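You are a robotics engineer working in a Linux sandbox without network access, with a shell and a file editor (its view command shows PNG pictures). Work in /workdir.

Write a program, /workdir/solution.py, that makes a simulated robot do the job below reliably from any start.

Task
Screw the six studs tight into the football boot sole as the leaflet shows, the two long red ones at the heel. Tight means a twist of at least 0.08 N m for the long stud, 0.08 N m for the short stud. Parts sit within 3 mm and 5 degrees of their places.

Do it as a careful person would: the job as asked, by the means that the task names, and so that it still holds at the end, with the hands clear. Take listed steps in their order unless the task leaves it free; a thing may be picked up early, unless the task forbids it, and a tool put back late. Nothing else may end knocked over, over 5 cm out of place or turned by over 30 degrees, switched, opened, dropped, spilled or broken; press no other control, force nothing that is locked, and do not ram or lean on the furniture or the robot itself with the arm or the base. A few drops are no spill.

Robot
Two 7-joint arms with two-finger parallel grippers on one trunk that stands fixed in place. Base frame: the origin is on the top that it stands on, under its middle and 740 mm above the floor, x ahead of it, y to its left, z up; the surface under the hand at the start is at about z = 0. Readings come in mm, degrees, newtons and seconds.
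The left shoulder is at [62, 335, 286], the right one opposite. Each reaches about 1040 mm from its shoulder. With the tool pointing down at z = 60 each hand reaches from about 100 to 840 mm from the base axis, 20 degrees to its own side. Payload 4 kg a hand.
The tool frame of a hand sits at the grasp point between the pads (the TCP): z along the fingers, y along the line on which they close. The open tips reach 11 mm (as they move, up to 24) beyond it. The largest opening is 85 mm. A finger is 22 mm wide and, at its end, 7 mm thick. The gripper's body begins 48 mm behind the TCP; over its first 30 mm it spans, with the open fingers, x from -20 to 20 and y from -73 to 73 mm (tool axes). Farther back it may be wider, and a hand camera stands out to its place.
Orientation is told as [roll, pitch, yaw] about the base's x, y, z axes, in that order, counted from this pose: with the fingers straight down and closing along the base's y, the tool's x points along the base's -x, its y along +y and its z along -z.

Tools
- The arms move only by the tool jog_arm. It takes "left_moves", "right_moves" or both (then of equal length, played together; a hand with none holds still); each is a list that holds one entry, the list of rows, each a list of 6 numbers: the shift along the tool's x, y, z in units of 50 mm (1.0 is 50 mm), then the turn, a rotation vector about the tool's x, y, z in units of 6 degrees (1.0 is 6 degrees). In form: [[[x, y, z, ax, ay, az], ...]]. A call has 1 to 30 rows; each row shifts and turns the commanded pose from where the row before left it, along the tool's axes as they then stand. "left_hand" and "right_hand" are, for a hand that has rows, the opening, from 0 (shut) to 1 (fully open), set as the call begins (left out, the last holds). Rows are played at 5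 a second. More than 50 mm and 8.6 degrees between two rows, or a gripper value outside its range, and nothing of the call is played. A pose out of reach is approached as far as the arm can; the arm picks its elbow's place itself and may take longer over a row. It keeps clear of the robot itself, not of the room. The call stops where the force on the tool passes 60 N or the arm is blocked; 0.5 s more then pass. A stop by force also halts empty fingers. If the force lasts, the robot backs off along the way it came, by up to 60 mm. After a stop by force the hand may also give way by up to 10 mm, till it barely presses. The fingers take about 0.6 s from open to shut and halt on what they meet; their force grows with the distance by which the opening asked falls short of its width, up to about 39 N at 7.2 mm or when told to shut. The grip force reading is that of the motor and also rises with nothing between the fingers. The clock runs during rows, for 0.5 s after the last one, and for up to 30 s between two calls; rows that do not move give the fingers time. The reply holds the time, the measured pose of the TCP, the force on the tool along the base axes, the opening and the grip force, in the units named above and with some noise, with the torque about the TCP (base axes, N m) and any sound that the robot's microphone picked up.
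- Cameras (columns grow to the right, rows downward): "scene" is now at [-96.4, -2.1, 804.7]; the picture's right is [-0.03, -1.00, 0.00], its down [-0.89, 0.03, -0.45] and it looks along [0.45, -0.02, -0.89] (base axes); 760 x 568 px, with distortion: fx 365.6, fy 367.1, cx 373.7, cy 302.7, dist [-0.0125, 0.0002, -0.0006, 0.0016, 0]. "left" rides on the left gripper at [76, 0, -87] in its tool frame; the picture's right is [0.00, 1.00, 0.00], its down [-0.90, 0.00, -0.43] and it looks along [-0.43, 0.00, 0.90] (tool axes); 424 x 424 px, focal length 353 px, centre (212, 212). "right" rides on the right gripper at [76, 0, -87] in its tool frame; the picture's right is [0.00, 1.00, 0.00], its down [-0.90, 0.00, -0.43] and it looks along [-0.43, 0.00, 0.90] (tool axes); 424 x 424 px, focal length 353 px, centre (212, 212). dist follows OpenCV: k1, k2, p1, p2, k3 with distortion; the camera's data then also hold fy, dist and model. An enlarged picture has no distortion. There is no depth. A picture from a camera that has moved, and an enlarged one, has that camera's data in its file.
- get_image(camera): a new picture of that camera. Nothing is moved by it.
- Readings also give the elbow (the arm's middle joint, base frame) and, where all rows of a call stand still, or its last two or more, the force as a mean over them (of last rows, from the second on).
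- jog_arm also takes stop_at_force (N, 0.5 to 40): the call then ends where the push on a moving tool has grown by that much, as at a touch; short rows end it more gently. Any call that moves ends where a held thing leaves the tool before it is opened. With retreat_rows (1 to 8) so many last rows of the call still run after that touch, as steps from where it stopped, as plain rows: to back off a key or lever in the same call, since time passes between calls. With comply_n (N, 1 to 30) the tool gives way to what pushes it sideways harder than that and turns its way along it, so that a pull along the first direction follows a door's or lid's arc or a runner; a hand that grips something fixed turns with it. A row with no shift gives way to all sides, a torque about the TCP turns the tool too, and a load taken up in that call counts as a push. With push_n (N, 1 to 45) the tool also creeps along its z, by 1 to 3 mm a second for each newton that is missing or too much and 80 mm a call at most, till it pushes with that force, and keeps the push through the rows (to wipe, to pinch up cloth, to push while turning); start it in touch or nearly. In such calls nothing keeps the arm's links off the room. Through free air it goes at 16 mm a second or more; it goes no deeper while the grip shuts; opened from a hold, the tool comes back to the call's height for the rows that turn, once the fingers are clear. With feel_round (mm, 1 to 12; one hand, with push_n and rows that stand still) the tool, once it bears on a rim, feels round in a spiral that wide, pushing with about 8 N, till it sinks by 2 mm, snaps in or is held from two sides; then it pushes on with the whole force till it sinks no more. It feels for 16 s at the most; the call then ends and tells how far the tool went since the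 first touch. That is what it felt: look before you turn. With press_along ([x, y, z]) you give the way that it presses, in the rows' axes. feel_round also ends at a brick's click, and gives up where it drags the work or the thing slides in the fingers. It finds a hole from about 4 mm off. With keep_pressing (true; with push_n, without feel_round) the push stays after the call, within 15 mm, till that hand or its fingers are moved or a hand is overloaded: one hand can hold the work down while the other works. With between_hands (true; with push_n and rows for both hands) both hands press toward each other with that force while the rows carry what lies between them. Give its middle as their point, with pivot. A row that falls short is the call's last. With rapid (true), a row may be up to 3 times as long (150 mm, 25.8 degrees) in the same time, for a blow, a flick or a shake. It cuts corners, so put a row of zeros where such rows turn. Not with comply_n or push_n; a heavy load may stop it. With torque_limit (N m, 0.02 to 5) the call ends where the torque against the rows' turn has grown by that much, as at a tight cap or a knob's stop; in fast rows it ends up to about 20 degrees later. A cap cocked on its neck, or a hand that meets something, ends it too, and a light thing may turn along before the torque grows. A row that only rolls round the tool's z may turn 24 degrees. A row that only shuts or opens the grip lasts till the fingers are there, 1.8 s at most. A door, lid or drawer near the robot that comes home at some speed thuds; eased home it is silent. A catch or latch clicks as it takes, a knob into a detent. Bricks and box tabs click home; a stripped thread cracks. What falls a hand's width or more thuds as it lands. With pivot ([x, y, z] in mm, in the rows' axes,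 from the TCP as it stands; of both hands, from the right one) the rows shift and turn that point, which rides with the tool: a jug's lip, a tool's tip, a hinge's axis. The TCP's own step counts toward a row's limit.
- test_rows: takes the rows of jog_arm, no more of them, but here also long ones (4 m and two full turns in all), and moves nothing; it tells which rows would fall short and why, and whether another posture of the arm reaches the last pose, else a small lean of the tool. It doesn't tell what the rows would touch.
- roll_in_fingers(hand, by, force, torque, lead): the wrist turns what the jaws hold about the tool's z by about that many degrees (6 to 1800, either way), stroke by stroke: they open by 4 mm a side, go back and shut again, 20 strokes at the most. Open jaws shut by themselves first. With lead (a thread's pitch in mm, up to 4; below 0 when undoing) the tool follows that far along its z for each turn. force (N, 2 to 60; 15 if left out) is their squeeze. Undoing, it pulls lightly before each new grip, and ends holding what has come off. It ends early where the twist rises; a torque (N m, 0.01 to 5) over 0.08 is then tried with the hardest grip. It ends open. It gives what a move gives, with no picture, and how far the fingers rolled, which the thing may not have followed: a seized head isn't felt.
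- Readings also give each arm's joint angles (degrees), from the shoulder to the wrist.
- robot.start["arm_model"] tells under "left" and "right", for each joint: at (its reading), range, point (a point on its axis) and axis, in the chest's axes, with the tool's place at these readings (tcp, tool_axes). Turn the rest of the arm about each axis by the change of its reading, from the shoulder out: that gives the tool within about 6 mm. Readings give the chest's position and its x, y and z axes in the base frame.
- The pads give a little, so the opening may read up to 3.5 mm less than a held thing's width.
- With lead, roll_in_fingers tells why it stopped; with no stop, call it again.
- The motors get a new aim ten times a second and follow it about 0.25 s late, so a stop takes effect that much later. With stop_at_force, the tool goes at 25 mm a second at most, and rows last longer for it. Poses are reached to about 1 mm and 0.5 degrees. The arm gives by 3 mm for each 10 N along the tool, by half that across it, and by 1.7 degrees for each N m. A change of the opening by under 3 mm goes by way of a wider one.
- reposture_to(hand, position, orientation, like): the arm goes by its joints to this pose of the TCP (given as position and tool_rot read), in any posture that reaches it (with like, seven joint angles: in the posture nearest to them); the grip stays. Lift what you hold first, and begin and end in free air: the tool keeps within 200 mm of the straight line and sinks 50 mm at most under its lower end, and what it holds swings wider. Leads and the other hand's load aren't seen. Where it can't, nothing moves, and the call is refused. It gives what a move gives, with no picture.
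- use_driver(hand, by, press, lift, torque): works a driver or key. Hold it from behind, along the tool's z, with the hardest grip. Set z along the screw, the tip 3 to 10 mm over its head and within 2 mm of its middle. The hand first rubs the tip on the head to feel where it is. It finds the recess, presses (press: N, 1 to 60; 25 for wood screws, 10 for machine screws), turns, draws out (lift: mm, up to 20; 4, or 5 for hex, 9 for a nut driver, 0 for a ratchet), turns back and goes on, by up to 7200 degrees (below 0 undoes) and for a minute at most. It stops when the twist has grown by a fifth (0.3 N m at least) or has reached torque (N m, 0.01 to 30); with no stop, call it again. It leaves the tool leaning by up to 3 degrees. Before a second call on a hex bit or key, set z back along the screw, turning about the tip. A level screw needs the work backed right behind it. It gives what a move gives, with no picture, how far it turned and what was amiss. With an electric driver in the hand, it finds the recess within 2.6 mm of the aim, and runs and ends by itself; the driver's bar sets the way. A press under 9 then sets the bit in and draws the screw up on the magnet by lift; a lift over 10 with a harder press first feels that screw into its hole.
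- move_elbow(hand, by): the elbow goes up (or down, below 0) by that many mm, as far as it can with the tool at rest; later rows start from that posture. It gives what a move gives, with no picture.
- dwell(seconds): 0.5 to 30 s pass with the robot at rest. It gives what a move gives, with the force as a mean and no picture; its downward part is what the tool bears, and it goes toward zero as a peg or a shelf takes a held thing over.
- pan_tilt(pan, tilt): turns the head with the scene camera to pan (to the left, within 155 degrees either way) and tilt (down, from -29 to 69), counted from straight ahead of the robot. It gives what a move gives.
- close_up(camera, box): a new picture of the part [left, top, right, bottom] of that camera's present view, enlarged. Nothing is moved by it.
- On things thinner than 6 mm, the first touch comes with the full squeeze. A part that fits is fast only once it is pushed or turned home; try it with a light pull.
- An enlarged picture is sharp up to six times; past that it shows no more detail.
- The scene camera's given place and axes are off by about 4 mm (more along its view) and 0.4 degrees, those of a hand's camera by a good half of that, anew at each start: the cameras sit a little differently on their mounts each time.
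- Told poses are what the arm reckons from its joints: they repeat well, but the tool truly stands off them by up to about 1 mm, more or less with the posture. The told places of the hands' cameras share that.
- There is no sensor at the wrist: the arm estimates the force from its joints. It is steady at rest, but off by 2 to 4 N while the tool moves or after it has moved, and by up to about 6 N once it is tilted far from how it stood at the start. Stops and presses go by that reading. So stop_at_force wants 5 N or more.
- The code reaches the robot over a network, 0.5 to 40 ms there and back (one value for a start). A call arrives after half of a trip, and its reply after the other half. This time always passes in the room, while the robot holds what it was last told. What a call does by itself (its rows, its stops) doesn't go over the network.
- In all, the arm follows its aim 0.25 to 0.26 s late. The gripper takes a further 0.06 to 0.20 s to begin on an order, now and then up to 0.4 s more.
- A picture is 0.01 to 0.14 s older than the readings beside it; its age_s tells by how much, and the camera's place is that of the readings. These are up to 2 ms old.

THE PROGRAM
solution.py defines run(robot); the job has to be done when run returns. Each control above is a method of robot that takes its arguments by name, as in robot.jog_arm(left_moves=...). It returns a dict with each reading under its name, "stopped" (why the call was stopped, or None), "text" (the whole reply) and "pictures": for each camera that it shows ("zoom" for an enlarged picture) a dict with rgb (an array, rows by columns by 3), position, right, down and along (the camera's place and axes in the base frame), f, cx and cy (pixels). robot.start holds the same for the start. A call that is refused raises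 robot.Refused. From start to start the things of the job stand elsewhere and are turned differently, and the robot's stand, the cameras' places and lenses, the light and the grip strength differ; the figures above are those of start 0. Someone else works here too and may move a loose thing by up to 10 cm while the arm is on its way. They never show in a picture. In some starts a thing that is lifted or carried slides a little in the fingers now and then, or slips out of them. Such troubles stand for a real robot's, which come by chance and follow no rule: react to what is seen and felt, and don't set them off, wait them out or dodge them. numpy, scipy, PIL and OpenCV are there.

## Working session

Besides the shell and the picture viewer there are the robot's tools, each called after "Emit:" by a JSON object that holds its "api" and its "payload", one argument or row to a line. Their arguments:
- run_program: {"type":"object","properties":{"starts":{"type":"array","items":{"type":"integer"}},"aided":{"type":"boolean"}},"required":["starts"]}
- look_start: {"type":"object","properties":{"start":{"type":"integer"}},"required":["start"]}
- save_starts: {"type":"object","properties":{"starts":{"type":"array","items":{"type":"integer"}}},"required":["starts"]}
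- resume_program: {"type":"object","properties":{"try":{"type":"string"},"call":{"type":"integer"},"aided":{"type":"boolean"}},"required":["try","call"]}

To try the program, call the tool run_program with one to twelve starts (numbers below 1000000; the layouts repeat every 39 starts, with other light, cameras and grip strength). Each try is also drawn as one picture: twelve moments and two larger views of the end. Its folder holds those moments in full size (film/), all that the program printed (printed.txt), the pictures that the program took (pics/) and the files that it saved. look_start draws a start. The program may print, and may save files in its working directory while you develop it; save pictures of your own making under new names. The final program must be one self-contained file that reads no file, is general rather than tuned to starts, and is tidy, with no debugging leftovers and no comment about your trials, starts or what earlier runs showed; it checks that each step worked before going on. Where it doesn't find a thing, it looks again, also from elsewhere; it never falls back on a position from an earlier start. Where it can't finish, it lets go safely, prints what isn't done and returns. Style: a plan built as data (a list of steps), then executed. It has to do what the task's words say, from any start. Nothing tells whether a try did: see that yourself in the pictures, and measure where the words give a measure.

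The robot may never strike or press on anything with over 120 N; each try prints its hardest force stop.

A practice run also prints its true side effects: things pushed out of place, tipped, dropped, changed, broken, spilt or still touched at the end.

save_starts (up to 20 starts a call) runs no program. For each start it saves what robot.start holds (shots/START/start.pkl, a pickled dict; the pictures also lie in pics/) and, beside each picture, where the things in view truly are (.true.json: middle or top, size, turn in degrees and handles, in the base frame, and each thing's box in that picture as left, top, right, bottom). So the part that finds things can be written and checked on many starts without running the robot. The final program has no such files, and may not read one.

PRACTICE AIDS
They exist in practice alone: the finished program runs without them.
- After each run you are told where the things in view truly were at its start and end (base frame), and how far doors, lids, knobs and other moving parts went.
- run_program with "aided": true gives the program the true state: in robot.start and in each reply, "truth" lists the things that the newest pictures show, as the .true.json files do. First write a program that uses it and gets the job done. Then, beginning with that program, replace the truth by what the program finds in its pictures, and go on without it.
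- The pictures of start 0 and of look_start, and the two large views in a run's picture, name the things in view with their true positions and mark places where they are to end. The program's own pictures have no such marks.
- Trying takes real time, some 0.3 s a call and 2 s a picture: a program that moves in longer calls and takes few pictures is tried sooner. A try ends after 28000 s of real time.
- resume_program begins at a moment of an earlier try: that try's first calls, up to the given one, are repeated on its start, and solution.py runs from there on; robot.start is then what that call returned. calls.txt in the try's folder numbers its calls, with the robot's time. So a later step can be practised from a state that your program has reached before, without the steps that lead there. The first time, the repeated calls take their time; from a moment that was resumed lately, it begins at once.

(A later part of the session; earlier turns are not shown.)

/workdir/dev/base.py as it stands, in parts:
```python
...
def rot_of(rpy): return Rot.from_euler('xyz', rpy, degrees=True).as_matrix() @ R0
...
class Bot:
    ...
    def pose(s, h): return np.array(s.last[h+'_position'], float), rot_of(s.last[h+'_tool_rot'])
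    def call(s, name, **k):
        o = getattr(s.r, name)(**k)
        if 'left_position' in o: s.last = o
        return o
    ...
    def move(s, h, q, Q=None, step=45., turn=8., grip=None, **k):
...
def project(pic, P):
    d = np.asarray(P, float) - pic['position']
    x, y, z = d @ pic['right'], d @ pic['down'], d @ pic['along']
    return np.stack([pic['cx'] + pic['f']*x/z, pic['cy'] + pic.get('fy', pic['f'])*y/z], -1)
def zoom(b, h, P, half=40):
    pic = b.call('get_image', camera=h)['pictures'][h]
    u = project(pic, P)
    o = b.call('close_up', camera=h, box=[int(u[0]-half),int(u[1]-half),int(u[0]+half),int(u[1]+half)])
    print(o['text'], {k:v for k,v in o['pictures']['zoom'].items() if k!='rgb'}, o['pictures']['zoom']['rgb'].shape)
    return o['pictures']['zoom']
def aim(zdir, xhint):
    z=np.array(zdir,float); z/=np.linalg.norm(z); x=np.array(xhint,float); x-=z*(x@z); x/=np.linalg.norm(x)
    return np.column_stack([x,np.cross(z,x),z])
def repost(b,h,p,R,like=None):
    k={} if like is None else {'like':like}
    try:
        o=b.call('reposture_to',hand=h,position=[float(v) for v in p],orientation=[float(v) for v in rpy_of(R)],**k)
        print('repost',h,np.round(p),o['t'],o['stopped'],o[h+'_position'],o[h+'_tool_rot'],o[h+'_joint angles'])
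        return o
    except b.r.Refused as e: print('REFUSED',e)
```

Emit:
{"api": "run_program", "payload": {
  "starts": [0],
  "aided": true
}}

```text
start 0: the program crashed; ended at 49 s after 41 calls; force stops 0; side effects: none; picture: runs/006_start0/film.png
truly, at the start (base frame, mm): boot sole middle [306.0, 57.0, 29.0], turned 20.0 degrees; long stud middle [352.0, -445.0, 18.0], turned 177.0 degrees; long stud middle [250.0, 368.0, 21.0], turned -10.0 degrees; short stud middle [185.0, 207.0, 10.0], turned 174.0 degrees; short stud middle [187.0, -286.0, 10.0], turned -131.0 degrees; short stud middle [371.0, 269.0, 19.0], turned -104.0 degrees; short stud middle [224.0, -459.0, 19.0], turned -175.0 degrees; second stud board middle [310.0, -401.0, 11.0], turned -91.0 degrees; studding leaflet middle [620.0, 177.0, 133.0], turned -92.0 degrees; stud board middle [323.0, 298.0, 11.0], turned -87.0 degrees
truly, at the end (base frame, mm): boot sole middle [306.0, 57.0, 29.0], turned 20.0 degrees; long stud middle [352.0, -445.0, 18.0], turned 177.0 degrees; long stud middle [250.0, 368.0, 21.0], turned -10.0 degrees; short stud middle [185.0, 207.0, 10.0], turned 174.0 degrees; short stud middle [187.0, -286.0, 10.0], turned -131.0 degrees; short stud middle [371.0, 269.0, 19.0], turned -104.0 degrees; short stud middle [224.0, -459.0, 19.0], turned -175.0 degrees; stud board middle [323.0, 298.0, 11.0], turned -87.0 degrees; studding leaflet middle [620.0, 177.0, 133.0], turned -92.0 degrees; second stud board middle [310.0, -401.0, 11.0], turned -91.0 degrees
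] at [399.6  60.1 250.1] [-0.4 -0.2 -0.2] F [1.5, -0.4, 0.5] w 16.7 [21.3, 21.7, -23.8, 92.5, 9.2, 67.3, 133.2]
1 30.0 84.8 0.3
0.7 31.7 59.9 0.0
0.5 33.4 42.9 0.1
0.35 35.0 30.0 0.0
0.25 36.5 20.8 0.1
0.17 38.0 14.9 0.0
0.0 39.5 0.0 31.3
left goal [400  60 250] [-0.4 -0.2 -0.2] at [400.5  60.1 249.7] [-0.4 -0.2 -0.2] F [1.3, -0.4, -0.1] w 85.3 [21.2, 21.8, -23.7, 92.4, 9.2, 67.3, 133.2]
left goal [330  60 230] [-0.4 -0.2 -0.2] at [329.3  60.  230.9] [-0.4 -0.3 -0.2] F [0.4, 1.8, 0.8] w 85.3 [24.3, 16.4, -26.1, 104.1, 8.1, 60.9, 126.9]
left goal [280  60 230] [-0.4 -0.3 -0.2] at [279.6  59.6 230.2] [-0.4 -0.3 -0.2] F [2.0, 1.3, 0.4] w 85.3 [27.0, 12.3, -28.3, 109.6, 6.8, 59.2, 122.1]
left goal [380  85 120] [-0.4 -0.3 -0.2] at [380.4  85.9 119.4] [-0.4 -0.1 -0.2] F [-1.1, 1.4, 0.0] w 85.3 [21.8, 28.7, -20.9, 110.4, 14.1, 43.1, 129.5]
left goal [380  85 120] [  0.   0. -90.] at [380.2  84.8 119.7] [ -0.2   0.  -89.9] F [0.0, 1.2, 0.8] w 85.3 [-7.3, 57.2, -80.7, 108.8, 60.3, 72.4, 175.9]
STOP stopped in row 3 (left hand): the arm was blocked (upper arm on something outside); the commanded pose is now the measured one
left goal [371 269 200] [  0.   0. -90.] at [374.8 140.4 146.5] [  0.4   0.3 -90.4] F [-0.1, 0.5, 0.7] w 85.3 [-17.2, 60.2, -92.9, 113.6, 61.8, 81.3, 175.6]
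STOP stopped in row 2 (left hand): the arm was blocked (upper arm on something outside); the commanded pose is now the measured one
left goal [371 269  70] [  0.4   0.3 -90.4] at [372.8 143.4 145.1] [  1.2   0.7 -92. ] F [0.1, -0.5, 0.7] w 85.3 [-17.2, 60.3, -93.2, 114.7, 62.6, 81.4, 175.9]
Traceback (most recent call last):
  File "solution.py", line 83, in run
    b.move('left',[371,269,70]); snap('short','left',[371,269,19])
                                 ~~~~^^^^^^^^^^^^^^^^^^^^^^^^^^^^^
  File "solution.py", line 60, in snap
    if box is not None: pic=b.call('close_up',camera=h,box=box)['pictures']['zoom']
                            ~~~~~~^^^^^^^^^^^^^^^^^^^^^^^^^^^^^
  File "solution.py", line 11, in call
    o = getattr(s.r, name)(**k)
Refused: -93 is not a number from 0 to 424
```

```bash
cd /workdir; head -32 runs/006_start0/printed.txt | cut -c1-200 | grep -v '^left_\|^right_\|^chest'; cat > dev/mont.py <<'EOF'
import cv2,numpy as np,glob,sys
# usage: mont.py dir cols size idx...
d,cols,size=sys.argv[1],int(sys.argv[2]),int(sys.argv[3])
f=sorted(glob.glob(d+'/pics/*.png'))[3:] if not d.endswith('*') else sorted(glob.glob(d))
if len(sys.argv)>4: f=eval('f['+sys.argv[4]+']')
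ims=[]
for x in f:
    im=cv2.imread(x); s=size/max(im.shape[:2]); im=cv2.resize(im,None,fx=s,fy=s,interpolation=cv2.INTER_AREA)
    o=np.zeros((size,size,3),np.uint8); o[:im.shape[0],:im.shape[1]]=im; cv2.putText(o,x.split('/')[-1][:-4],(3,12),0,.4,(0,255,255)); ims.append(o)
ims+=[ims[0]*0]*(-len(ims)%cols)
cv2.imwrite('/workdir/pics/m.png',np.vstack([np.hstack(ims[i:i+cols]) for i in range(0,len(ims),cols)]))
EOF
python3 dev/mont.py runs/006_start0 4 424 0:12; ls
```

```text
left goal [400  60 250] [0. 0. 0.] at [399.5  59.5 249.8] [0.1 0.2 0.1] F [0.1, 1.2, 0.5] w 85.3 [22.0, 22.1, -23.2, 91.9, 9.2, 68.1, 132.8]
repost right [ 400 -130  290] 12.8 None [400.6, -130.3, 290.3] [-0.7, 73.5, -90.7] [114.6, -77.4, 84.0, 124.1, 13.5, 33.6, 67.7]
t: 12.8
head pan, tilt: [-1.9, 63.1]
left goal [400  60 250] [ 0.  0. 80.] at [400.9  60.  250. ] [ 0.  0. 80.] F [0.3, 0.5, 0.2] w 85.3 [32.8, 20.5, -7.6, 92.4, 2.9, 67.4, 59.0]
left goal [400  60 250] [ 0.  0. 80.] at [400.   60.  249.8] [ 0.  0. 80.] F [0.0, 0.6, -0.2] w 16.7 [32.8, 20.4, -7.6, 92.5, 2.9, 67.3, 58.9]
repost right [ 450 -300  290] 25.4 None [450.6, -299.9, 289.6] [-0.1, 0.0, 0.1] [-44.8, 47.2, -97.9, 93.7, 46.7, 93.3, 126.9]
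left goal [400  60 250] [0. 0. 0.] at [399.6  60.1 250.1] [-0.4 -0.2 -0.2] F [1.5, -0.4, 0.5] w 16.7 [21.3, 21.7, -23.8, 92.5, 9.2, 67.3, 133.2]
1 30.0 84.8 0.3
0.7 31.7 59.9 0.0
0.5 33.4 42.9 0.1
0.35 35.0 30.0 0.0
0.25 36.5 20.8 0.1
0.17 38.0 14.9 0.0
dev
pics
runs
shots
solution.py
start0
```

View /workdir/pics/m.png

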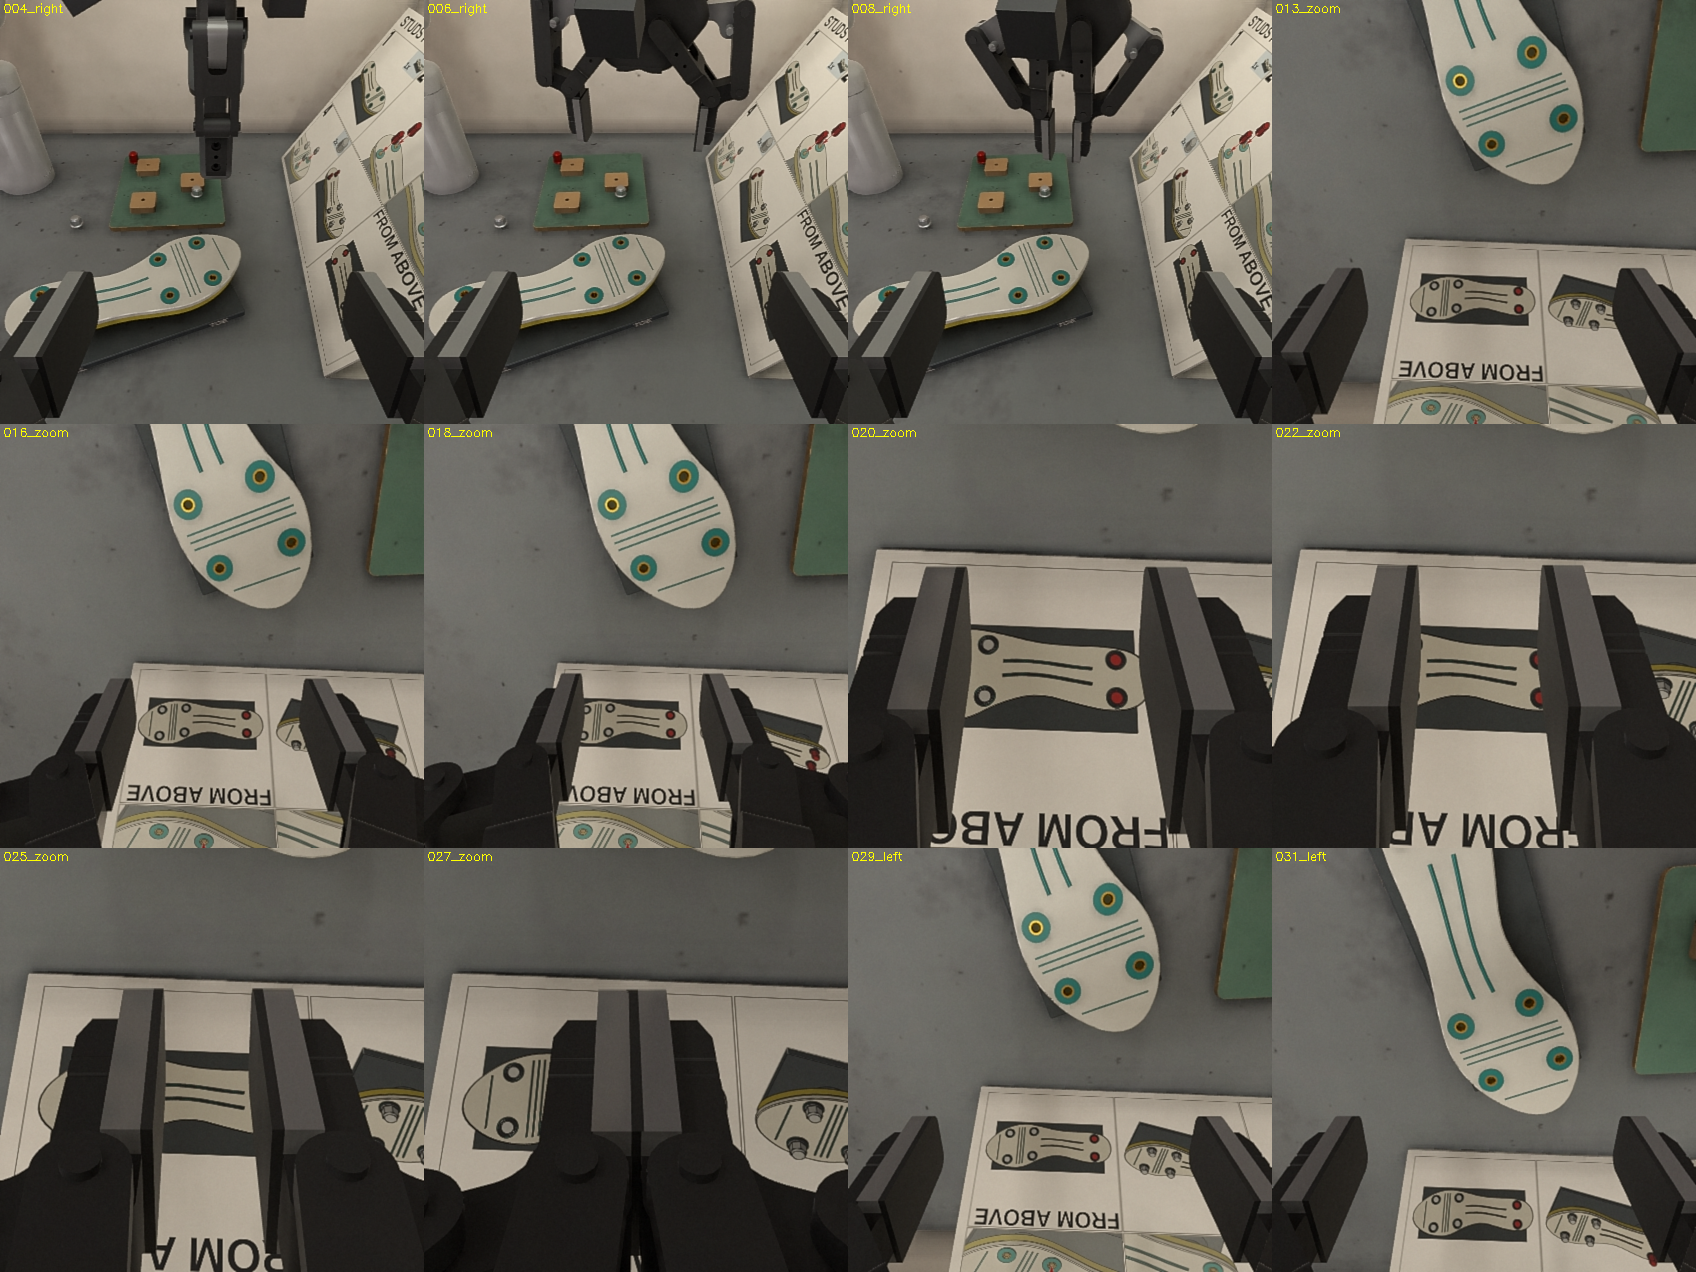

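```bash
cd /workdir; python3 -c "
import pickle,numpy as np
from scipy.spatial.transform import Rotation as Rot
np.set_printoptions(precision=2,suppress=True,linewidth=150)
def fk(m,q):
    R=np.eye(3); t=np.zeros(3); P=[];A=[]
    for i in range(7):
        a=np.array(m['axis'][i]); p=np.array(m['point'][i]); P.append(R@p+t); A.append(R@a)
        Ri=Rot.from_rotvec(a/np.linalg.norm(a)*np.radians(q[i]-m['at'][i])).as_matrix()
        t=t+R@(p-Ri@p); R=R@Ri
    return np.array(P),np.array(A),R@m['tcp']+t,R@np.array(m['tool_axes']).T
for s in (0,16):
  d=pickle.load(open(f'shots/{s}/start.pkl','rb'))
  for h in ('left','right'):
    P,A,p,R=fk(d['arm_model'][h],[0]*7); print(h); print(np.hstack([P,A])); print(p,R.T.ravel())
d=pickle.load(open(f'shots/0/start.pkl','rb'))
for h,q,t in [('left',[-56.0, 10.2, -48.9, 144.1, 15.1, 30.0, 174.5],[250.1,368.2,119.9]),('left',[-7.3, 57.2, -80.7, 108.8, 60.3, 72.4, 175.9],[380.2,84.8,119.7]),('right',[114.6, -77.4, 84.0, 124.1, 13.5, 33.6, 67.7],[400.6, -130.3, 290.3]),('right',[-44.8, 47.2, -97.9, 93.7, 46.7, 93.3, 126.9],[450.6, -299.9, 289.6])]:
    print(fk(d['arm_model'][h],q)[2]+d['chest position']-t)
"
```

```text
left
[[  60.    330.   -128.3     0.      0.     -1.  ]
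 [  59.98  335.35    0.      0.      1.      0.  ]
 [  59.98  341.76  210.45   -0.      0.      1.  ]
 [  59.93  335.36  420.78    0.      1.     -0.  ]
 [  59.96  328.99  629.19    0.     -0.      1.  ]
 [  59.89  328.86  735.14   -0.      1.      0.  ]
 [  59.86  328.58  902.64    0.     -0.      1.  ]]
[  59.85  328.51 1044.64] [-1.  0.  0. -0. -1. -0.  0. -0.  1.]
right
[[  60.   -330.   -128.3     0.      0.      1.  ]
 [  59.99 -335.34    0.      0.      1.      0.  ]
 [  60.04 -341.76  210.39   -0.      0.     -1.  ]
 [  59.99 -335.42  420.83    0.      1.     -0.  ]
 [  60.03 -329.03  629.31   -0.      0.     -1.  ]
 [  60.06 -328.85  735.21    0.      1.     -0.  ]
 [  60.02 -328.71  902.61   -0.     -0.     -1.  ]]
[  59.99 -328.78 1044.71] [-1. -0.  0.  0. -1.  0.  0.  0.  1.]
left
[[  60.    330.   -128.3     0.      0.     -1.  ]
 [  60.06  335.38    0.     -0.      1.      0.  ]
 [  60.    341.79  210.43    0.      0.      1.  ]
 [  59.96  335.36  420.78   -0.      1.      0.  ]
 [  59.98  329.04  629.28   -0.     -0.      1.  ]
 [  59.96  328.76  735.18    0.      1.      0.  ]
 [  59.94  328.66  902.58    0.     -0.      1.  ]]
[  59.93  328.68 1044.68] [-1.  0.  0. -0. -1. -0.  0. -0.  1.]
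right
[[  60.   -330.   -128.3     0.      0.      1.  ]
 [  60.   -335.32    0.     -0.      1.      0.  ]
 [  59.99 -341.8   210.42   -0.     -0.     -1.  ]
 [  60.01 -335.39  420.83   -0.      1.     -0.  ]
 [  60.08 -329.02  629.32   -0.      0.     -1.  ]
 [  60.07 -328.78  735.2    -0.      1.     -0.  ]
 [  60.06 -328.68  902.6    -0.      0.     -1.  ]]
[  60.07 -328.67 1044.7 ] [-1. -0.  0.  0. -1. -0.  0. -0.  1.]
[0.4  0.17 0.18]
[-0.03  0.54 -0.09]
[ 0.16  0.16 -0.03]
[ 0.1   0.58 -0.33]
```

```bash
cd /workdir; cat > dev/kin0.py <<'EOF'
def turn_z(a):
    c, s, o = np.cos(a), np.sin(a), np.zeros_like(a)
    return np.stack([c, -s, o, s, c, o, o, o, o + 1], -1).reshape(np.shape(a) + (3, 3))
def turn_y(a):
    c, s, o = np.cos(a), np.sin(a), np.zeros_like(a)
    return np.stack([c, o, s, o, o + 1, o, -s, o, c], -1).reshape(np.shape(a) + (3, 3))
def apply(R, v): return np.einsum('...ij,...j->...i', R, v)
def wrap(a): return (a + np.pi) % (2*np.pi) - np.pi
class Arm:
    def __init__(s, model, chest):
        R, t, pts, ax = np.eye(3), np.zeros(3), [], []
        for at, p, a in zip(model['at'], np.array(model['point']), np.array(model['axis'])):
            pts.append(R @ p + t); ax.append(R @ a)
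            back = Rot.from_rotvec(-np.radians(at) * a / np.linalg.norm(a)).as_matrix()
            t, R = t + R @ (p - back @ p), R @ back
        pts = np.array(pts + [R @ model['tcp'] + t]) + chest
        s.foot, s.links = pts[0], np.diff(pts, axis=0)
        s.sign = np.sign(np.sum(ax, axis=1))
        s.tool = np.round(R @ np.array(model['tool_axes']).T)
        s.limits = np.array(model['range'])
    def forward(s, q):
        a = np.radians(q) * s.sign
        R, p, P, F = np.eye(3), np.broadcast_to(s.foot, a.shape[:-1] + (3,)), [], []
        for i in range(7):
            R = R @ (turn_y if i % 2 else turn_z)(a[..., i]); P.append(p); F.append(R)
            p = p + R @ s.links[i]
        return p, R @ s.tool, np.stack(P, -2), np.stack(F, -3)
    def inverse(s, p, R, q3, flip):
        L = s.links
        R7 = R @ s.tool.T
        w = p - R7 @ (L[5] + L[6]) - s.foot - [0, 0, L[0][2]]
        a3 = np.radians(q3) * s.sign[2] + 0*w[..., 0]
        up, fore, side = L[1][2] + L[2][2], L[3][2] + L[4][2], L[0][1] + L[1][1]
        off = L[2][1] + L[3][1] + L[4][1]
        A, B = 2*up*fore, 2*side*fore*np.sin(a3)
        C = (w**2).sum(-1) - up**2 - fore**2 - off**2 - side**2 - 2*side*off*np.cos(a3)
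        with np.errstate(invalid='ignore'):
            a4 = np.arctan2(B, A) + np.arccos(C / np.hypot(A, B))
            u = apply(turn_z(a3), np.stack([fore*np.sin(a4), off + 0*a4, up + fore*np.cos(a4)], -1)) + [0, side, 0]
            a2 = np.arccos(w[..., 2] / np.hypot(u[..., 0], u[..., 2])) - np.arctan2(u[..., 0], u[..., 2])
        v = apply(turn_y(a2), u)
        a1 = np.arctan2(w[..., 1], w[..., 0]) - np.arctan2(v[..., 1], v[..., 0])
        M = np.swapaxes(turn_z(a1) @ turn_y(a2) @ turn_z(a3) @ turn_y(a4), -1, -2) @ R7
        a6 = flip * np.arccos(np.clip(M[..., 2, 2], -1, 1))
        a5 = np.arctan2(flip*M[..., 1, 2], flip*M[..., 0, 2])
        a7 = np.arctan2(flip*M[..., 2, 1], -flip*M[..., 2, 0])
        return np.degrees(wrap(np.stack(np.broadcast_arrays(a1, a2, a3, a4, a5, a6, a7), -1) * s.sign))
def goto(b, h, p, R, q3=0, flip=1):
    q = b.arms[h].inverse(np.array(p, float), R, q3, flip)
    print('IK', np.round(q, 1))
    return repost(b, h, p, R, [float(v) for v in q])
def gotoq(b, h, q):
    p, R = b.arms[h].forward(np.array(q, float))[:2]
    return repost(b, h, p, R, [float(v) for v in q])
def setup(robot):
    b = Bot(robot); b.arms = {h: Arm(robot.start['arm_model'][h], np.array(robot.start['chest position'])) for h in ('left', 'right')}
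    b.D = []
    return b
def snap(b,tag,h,P=None,half=36,box=None):
    pic = b.call('get_image', camera=h)['pictures'][h] if P is None and box is None else None
    if P is not None:
        p,R=b.pose(h); cam=p+R@[76,0,-87]
        pic0=dict(position=cam,right=R@[0,1,0],down=R@[-0.903,0,-0.43],along=R@[-0.43,0,0.903],f=352.9,cx=212,cy=212)
        u=np.clip(project(pic0,P)+[8,7],half,424-half); box=[int(u[0]-half),int(u[1]-half),int(u[0]+half),int(u[1]+half)]
    if box is not None: pic=b.call('close_up',camera=h,box=box)['pictures']['zoom']
    b.D.append((tag,h,pic,{k:v for k,v in b.last.items() if k not in('pictures','truth')}))
    pickle.dump(b.D,open('geo.pkl','wb'))
EOF
cat dev/base.py dev/kin0.py > /tmp/t.py; cat >> /tmp/t.py <<'EOF'
d=pickle.load(open('shots/0/start.pkl','rb'))
for h in ('left','right'):
    a=Arm(d['arm_model'][h],np.array(d['chest position'])); print(a.links.round(1).tolist(),a.sign)
    q=np.array(d[h+'_joint angles']); p,R=a.forward(q)[:2]; print(p,d[h+'_position'],q,a.inverse(p,R,q[2],1).round(1))
EOF
python3 /tmp/t.py
cat dev/base.py dev/kin0.py - > solution.py <<'EOF'
import time
def run(robot):
    b = setup(robot); t0=time.time()
    gotoq(b,'right',[0,-15,0,45,0,90,0]); print(time.time()-t0)
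    snap(b,'robot','right')
    gotoq(b,'left',[0,-15,0,45,0,90,0]); print(time.time()-t0)
    snap(b,'scene','scene'); print(time.time()-t0)
    goto(b,'right',[560,-300,330],aim([-0.7,0.6,0.05],[0,0,1]),-30); snap(b,'robot','right')
    goto(b,'right',[330,-350,330],aim([0,1,0.0],[0,0,1]),-30); snap(b,'robot','right')
    goto(b,'left',[400,60,200],rot_of([0,0,180])); snap(b,'robot','right')
    snap(b,'sole','left')
    goto(b,'left',[400,60,200],rot_of([0,0,90])); snap(b,'robot','right')
    goto(b,'right',[400,-400,330],aim([0.5,-1,-0.2],[0,0,1]),30); snap(b,'robot','right')
    gotoq(b,'right',[0,-15,0,45,0,90,0])
    goto(b,'left',[290,60,260],rot_of([0,0,180])); snap(b,'sole','left')
    goto(b,'left',[380,85,120],rot_of([0,0,180])); snap(b,'sole','left'); snap(b,'sock','left',[401,62,58]); snap(b,'sock','left',[384,118,58])
    b.move('left',[380,85,120],rot_of([0,0,90])); snap(b,'sock','left',[401,62,58]); snap(b,'sock','left',[384,118,58])
    b.move('left',[380,85,120],rot_of([0,0,0])); snap(b,'sock','left',[401,62,58]); snap(b,'sock','left',[384,118,58])
    b.move('left',[380,85,220],rot_of([0,0,0]))
    goto(b,'left',[330,269,220],rot_of([0,0,180])); snap(b,'board','left')
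    goto(b,'left',[371,269,70],rot_of([0,0,180])); snap(b,'short','left',[371,269,19]);  snap(b,'hole','left',[363,300,21])
    b.move('left',[371,269,70],rot_of([0,0,90])); snap(b,'short','left',[371,269,19])
    goto(b,'left',[390,269,60],rot_of([0,-40,0]),-10); snap(b,'short','left',[371,269,19])
    goto(b,'right',[320,-420,220],rot_of([0,0,180])); snap(b,'board','right')
    goto(b,'right',[352,-445,70],rot_of([0,0,180])); snap(b,'long','right',[352,-445,18],40)
    b.move('right',[352,-445,70],rot_of([0,0,120])); snap(b,'long','right',[352,-445,18],40)
    b.move('right',[352,-445,70],rot_of([0,0,240])); snap(b,'long','right',[352,-445,18],40)
    for g in (1,0.5,0.3,0.17):
        o=b.call('jog_arm',right_moves=[[[0]*6]*4],right_hand=g)
        snap(b,'pad','right',box=[0,0,424,424]) if g>0.4 else snap(b,'pad','right',box=[160,210,280,330])
    print(time.time()-t0)
EOF
```

```text
[[-0.0, 5.3, 128.3], [-0.0, 6.4, 210.5], [-0.0, -6.4, 210.3], [0.0, -6.4, 208.4], [-0.1, -0.1, 105.9], [-0.0, -0.3, 167.5], [-0.0, -0.1, 142.0]] [-1.  1.  1.  1.  1.  1.  1.]
[368.69556583  75.52510266 344.11538914] [368.8, 75.2, 344.4] [ 21.   13.7 -23.9  85.2   5.6  82.2 135.3] [ 21.1  13.7 -23.9  85.2   5.6  82.2 135.2]
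[[-0.0, -5.3, 128.3], [0.0, -6.4, 210.4], [-0.1, 6.3, 210.4], [0.0, 6.4, 208.5], [0.0, 0.2, 105.9], [-0.0, 0.1, 167.4], [-0.0, -0.1, 142.1]] [ 1.  1. -1.  1. -1.  1. -1.]
[ 498.12367207 -362.37052298  296.04373088] [498.3, -362.1, 296.1] [  38.2   28.3   67.2   87.4  -26.2   81.7 -149.7] [  38.2   28.3   67.2   87.4  -26.2   81.7 -149.7]
```

Emit:
{"api": "run_program", "payload": {
  "starts": [0],
  "aided": true
}}

```text
start 0: the program ran to its end; ended at 102 s after 54 calls; force stops 0; side effects: none; picture: runs/007_start0/film.png
truly, at the start (base frame, mm): boot sole middle [306.0, 57.0, 29.0], turned 20.0 degrees; long stud middle [352.0, -445.0, 18.0], turned 177.0 degrees; long stud middle [250.0, 368.0, 21.0], turned -10.0 degrees; short stud middle [185.0, 207.0, 10.0], turned 174.0 degrees; short stud middle [187.0, -286.0, 10.0], turned -131.0 degrees; short stud middle [371.0, 269.0, 19.0], turned -104.0 degrees; short stud middle [224.0, -459.0, 19.0], turned -175.0 degrees; second stud board middle [310.0, -401.0, 11.0], turned -91.0 degrees; studding leaflet middle [620.0, 177.0, 133.0], turned -92.0 degrees; stud board middle [323.0, 298.0, 11.0], turned -87.0 degrees
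truly, at the end (base frame, mm): boot sole middle [306.0, 57.0, 29.0], turned 20.0 degrees; long stud middle [352.0, -445.0, 18.0], turned 177.0 degrees; long stud middle [250.0, 368.0, 21.0], turned -10.0 degrees; short stud middle [185.0, 207.0, 10.0], turned 174.0 degrees; short stud middle [187.0, -286.0, 10.0], turned -131.0 degrees; short stud middle [371.0, 269.0, 19.0], turned -104.0 degrees; short stud middle [224.0, -459.0, 19.0], turned -175.0 degrees; stud board middle [323.0, 298.0, 11.0], turned -87.0 degrees; second stud board middle [310.0, -401.0, 11.0], turned -91.0 degrees; studding leaflet middle [620.0, 177.0, 133.0], turned -92.0 degrees
8.7 51.7]
repost left [400  60 200] 32.1 None [400.1, 59.5, 200.1] [-0.3, -0.2, 90.3] [36.8, 23.2, -2.4, 98.1, 1.4, 58.6, 50.0]
IK [  67.8   24.5   30.   134.8   68.2   75.7 -153.3]
repost right [ 400 -400  330] 47.8 None [400.3, -399.7, 329.6] [-0.3, 80.0, 116.4] [66.0, 24.4, 27.5, 134.7, 68.4, 76.8, -154.1]
repost right [ 376. -329.  810.] 56.2 None [376.4, -328.9, 809.7] [-0.2, 59.9, 179.7] [1.9, -14.9, 0.4, 44.8, 1.4, 90.2, -0.8]
IK [ 49.4   9.4   0.  105.3   0.   65.3 -49.4]
repost left [290  60 260] 61.9 None [289.9, 59.8, 259.9] [0.1, 0.0, 179.9] [52.2, 9.3, 3.4, 105.5, -0.7, 65.2, -48.5]
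IK [ 37.3  26.9   0.  110.6   0.   42.5 -37.3]
repost left [380  85 120] 63.8 None [379.7, 85.1, 119.5] [0.1, -0.1, 179.9] [36.9, 27.0, -0.3, 110.5, 0.0, 42.6, -37.1]
left goal [380  85 120] [ 0.  0. 90.] at [380.2  85.  120. ] [ 0.  -0.3 89.9] F [0.0, 0.7, 0.5] w 85.3 [19.8, 29.6, -24.6, 109.6, 17.4, 44.6, 36.0]
left goal [380  85 120] [0. 0. 0.] at [379.9  85.1 119.7] [-0.3 -0.2  0.4] F [-0.3, 0.5, -0.3] w 85.3 [4.0, 36.5, -49.2, 109.7, 35.9, 50.1, 108.1]
left goal [380  85 220] [0. 0. 0.] at [380.5  85.6 220.5] [ 0.  -0.1 -0.2] F [-0.9, 0.0, -1.6] w 85.3 [-1.9, 28.6, -57.2, 100.5, 26.3, 65.5, 116.8]
IK [ 12.4   2.3   0.  121.9   0.   55.8 -12.4]
repost left [330 269 220] 78.0 None [330.1, 268.4, 220.2] [0.2, -0.2, -179.9] [4.7, 2.7, -7.9, 121.6, 0.2, 55.9, -12.8]
IK [ 10.9  25.9   0.  129.1   0.   25.  -10.9]
repost left [371 269  70] 80.3 None [371.3, 268.5, 70.0] [0.2, -0.3, -180.0] [9.9, 26.0, -1.0, 128.7, 0.5, 25.5, -11.3]
left goal [371 269  70] [ 0.  0. 90.] at [371.1 268.9  70.3] [-0.5  0.  89.8] F [-1.0, 0.7, 0.8] w 85.3 [-8.6, 28.5, -25.6, 128.7, 27.0, 27.3, 51.6]
IK [ 18.8  50.7 -10.  164.1 157.1  74.5  -8.4]
REFUSED it found no way there; nothing moved
IK [-19.4   2.1   0.  122.2   0.   55.8  19.4]
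repost right [ 320 -420  220] 87.4 None [320.4, -420.4, 219.7] [-0.2, 0.2, -179.9] [-10.8, 1.8, 9.3, 122.5, -0.7, 55.6, 20.6]
IK [-21.7  25.7   0.  129.6   0.   24.7  21.7]
repost right [ 352 -445   70] 89.7 None [352.0, -444.6, 69.8] [0.2, -0.1, -180.0] [-21.0, 25.7, 0.5, 129.6, 0.1, 24.8, 21.4]
right goal [ 352 -445   70] [  0.   0. 120.] at [ 352.1 -445.1   70.4] [-3.000e-01 -1.000e-01  1.201e+02] F [0.2, 0.3, -0.1] w 85.3 [-9.4, 25.9, 16.5, 130.1, -17.4, 25.9, -19.8]
right goal [ 352 -445   70] [   0.    0. -120.] at [ 351.7 -445.1   70.4] [   0.    -0.2 -120.1] F [-1.2, -0.1, -0.1] w 85.3 [-34.2, 27.0, -16.5, 129.1, 17.6, 26.1, 63.4]
99.97381591796875
```

```bash
cd /workdir; head -12 runs/007_start0/printed.txt | cut -c1-200; ls runs/007_start0/ . ; python3 dev/mont.py runs/007_start0 4 424 0:8
```

```text
repost right [ 376. -329.  810.] 8.2 None [376.6, -328.8, 809.4] [0.0, 59.8, 179.9] [1.6, -14.8, 0.3, 44.7, 1.2, 90.3, -0.6]
5.2212748527526855
repost left [376. 329. 810.] 15.7 None [375.8, 328.2, 809.7] [-0.2, 60.1, 180.0] [-0.3, -15.2, -0.4, 45.3, 0.2, 89.8, -0.1]
11.448648452758789
13.178245782852173
IK [ nan  nan -30.  nan  nan  nan  nan]
REFUSED NaN is not a number from -1000 to 1000
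IK [-70.9  45.3 -30.  109.7 -38.6  99.4 145.8]
solution.py:102: UserWarning: Gimbal lock detected. Setting third angle to zero since it is not possible to uniquely determine all angles.
  return repost(b, h, p, R, [float(v) for v in q])
repost right [ 330 -350  330] 23.8 None [330.2, -350.5, 330.0] [42.6, 90.0, -47.8] [-70.6, 45.0, -29.3, 109.8, -38.8, 99.6, 146.2]
IK [ 38.3  23.1   0.   98.2   0.   58.7 -38.3]
.:
dev
pics
runs
shots
solution.py
start0

runs/007_start0/:
calls.txt
film
film.png
geo.pkl
pics
printed.txt
solution.py
```

View /workdir/pics/m.png

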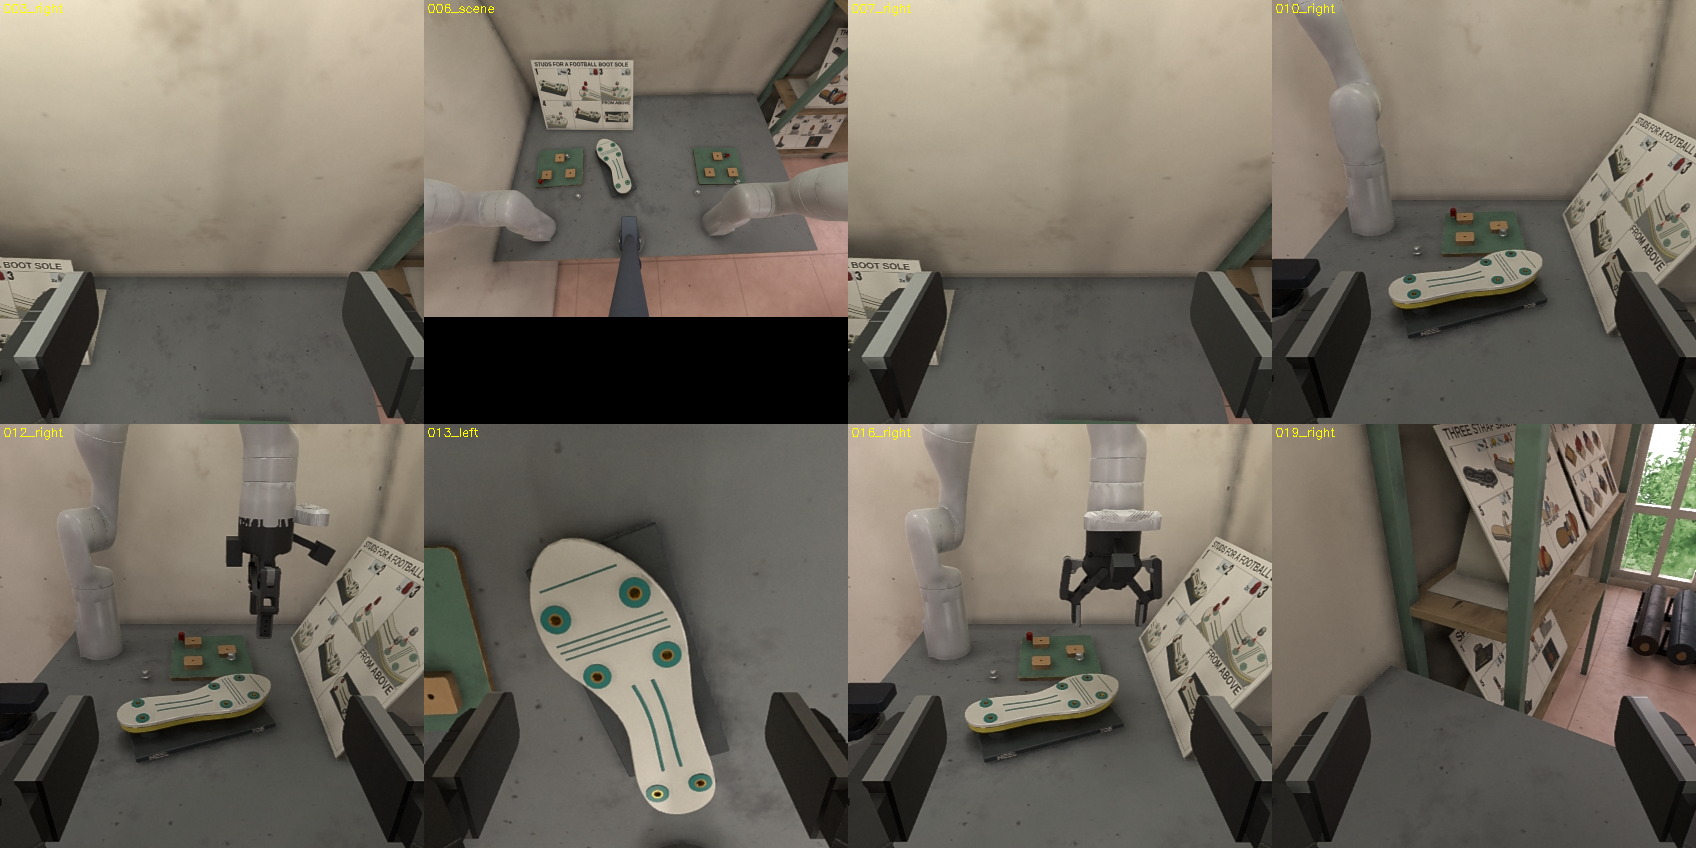

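```bash
cd /workdir; cat dev/base.py dev/kin0.py > /tmp/t.py; cat >> /tmp/t.py <<'EOF'
D=pickle.load(open('runs/007_start0/geo.pkl','rb'))
print([(i,d[0],d[1]) for i,d in enumerate(D)])
out=[]
for i,ax in ((4,0),(6,1)):
    tag,h,pic,l=D[i]; p=np.array(l['left_position']); R=rot_of(l['left_tool_rot'])
    A,Z=np.meshgrid(np.arange(-110,110,.4),np.arange(-240,40,.4))
    uv=project(pic,p+A[...,None]*R[:,ax]+Z[...,None]*R[:,2]).astype(np.float32)+np.float32([3,3])
    im=cv2.remap(pic['rgb'][...,::-1].copy(),uv[...,0],uv[...,1],cv2.INTER_CUBIC); im=(255*(im/255.)**.6).astype(np.uint8)
    for a in range(-100,101,20): cv2.line(im,(int((a+110)*2.5),0),(int((a+110)*2.5),700),(0,255,255) if a else (0,0,255),1); cv2.putText(im,str(a),(int((a+110)*2.5),10),0,.35,(0,0,0))
    for z in range(-220,40,20): cv2.line(im,(0,int((z+240)*2.5)),(550,int((z+240)*2.5)),(0,255,255),1); cv2.putText(im,str(z),(0,int((z+240)*2.5)),0,.35,(0,0,0))
    out.append(im)
cv2.imwrite('pics/m.png',np.hstack(out))
ims=[d[2]['rgb'][...,::-1] for d in D[8:]]
ims=[cv2.resize(x,(300,300),interpolation=cv2.INTER_AREA) for x in ims]; ims+=[ims[0]*0]*(-len(ims)%6)
cv2.imwrite('pics/m2.png',np.vstack([np.hstack(ims[i:i+6]) for i in range(0,len(ims),6)]))
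EOF
python3 /tmp/t.py
```

```text
[(0, 'robot', 'right'), (1, 'scene', 'scene'), (2, 'robot', 'right'), (3, 'robot', 'right'), (4, 'robot', 'right'), (5, 'sole', 'left'), (6, 'robot', 'right'), (7, 'robot', 'right'), (8, 'sole', 'left'), (9, 'sole', 'left'), (10, 'sock', 'left'), (11, 'sock', 'left'), (12, 'sock', 'left'), (13, 'sock', 'left'), (14, 'sock', 'left'), (15, 'sock', 'left'), (16, 'board', 'left'), (17, 'short', 'left'), (18, 'hole', 'left'), (19, 'short', 'left'), (20, 'short', 'left'), (21, 'board', 'right'), (22, 'long', 'right'), (23, 'long', 'right'), (24, 'long', 'right'), (25, 'pad', 'right'), (26, 'pad', 'right'), (27, 'pad', 'right'), (28, 'pad', 'right')]
```

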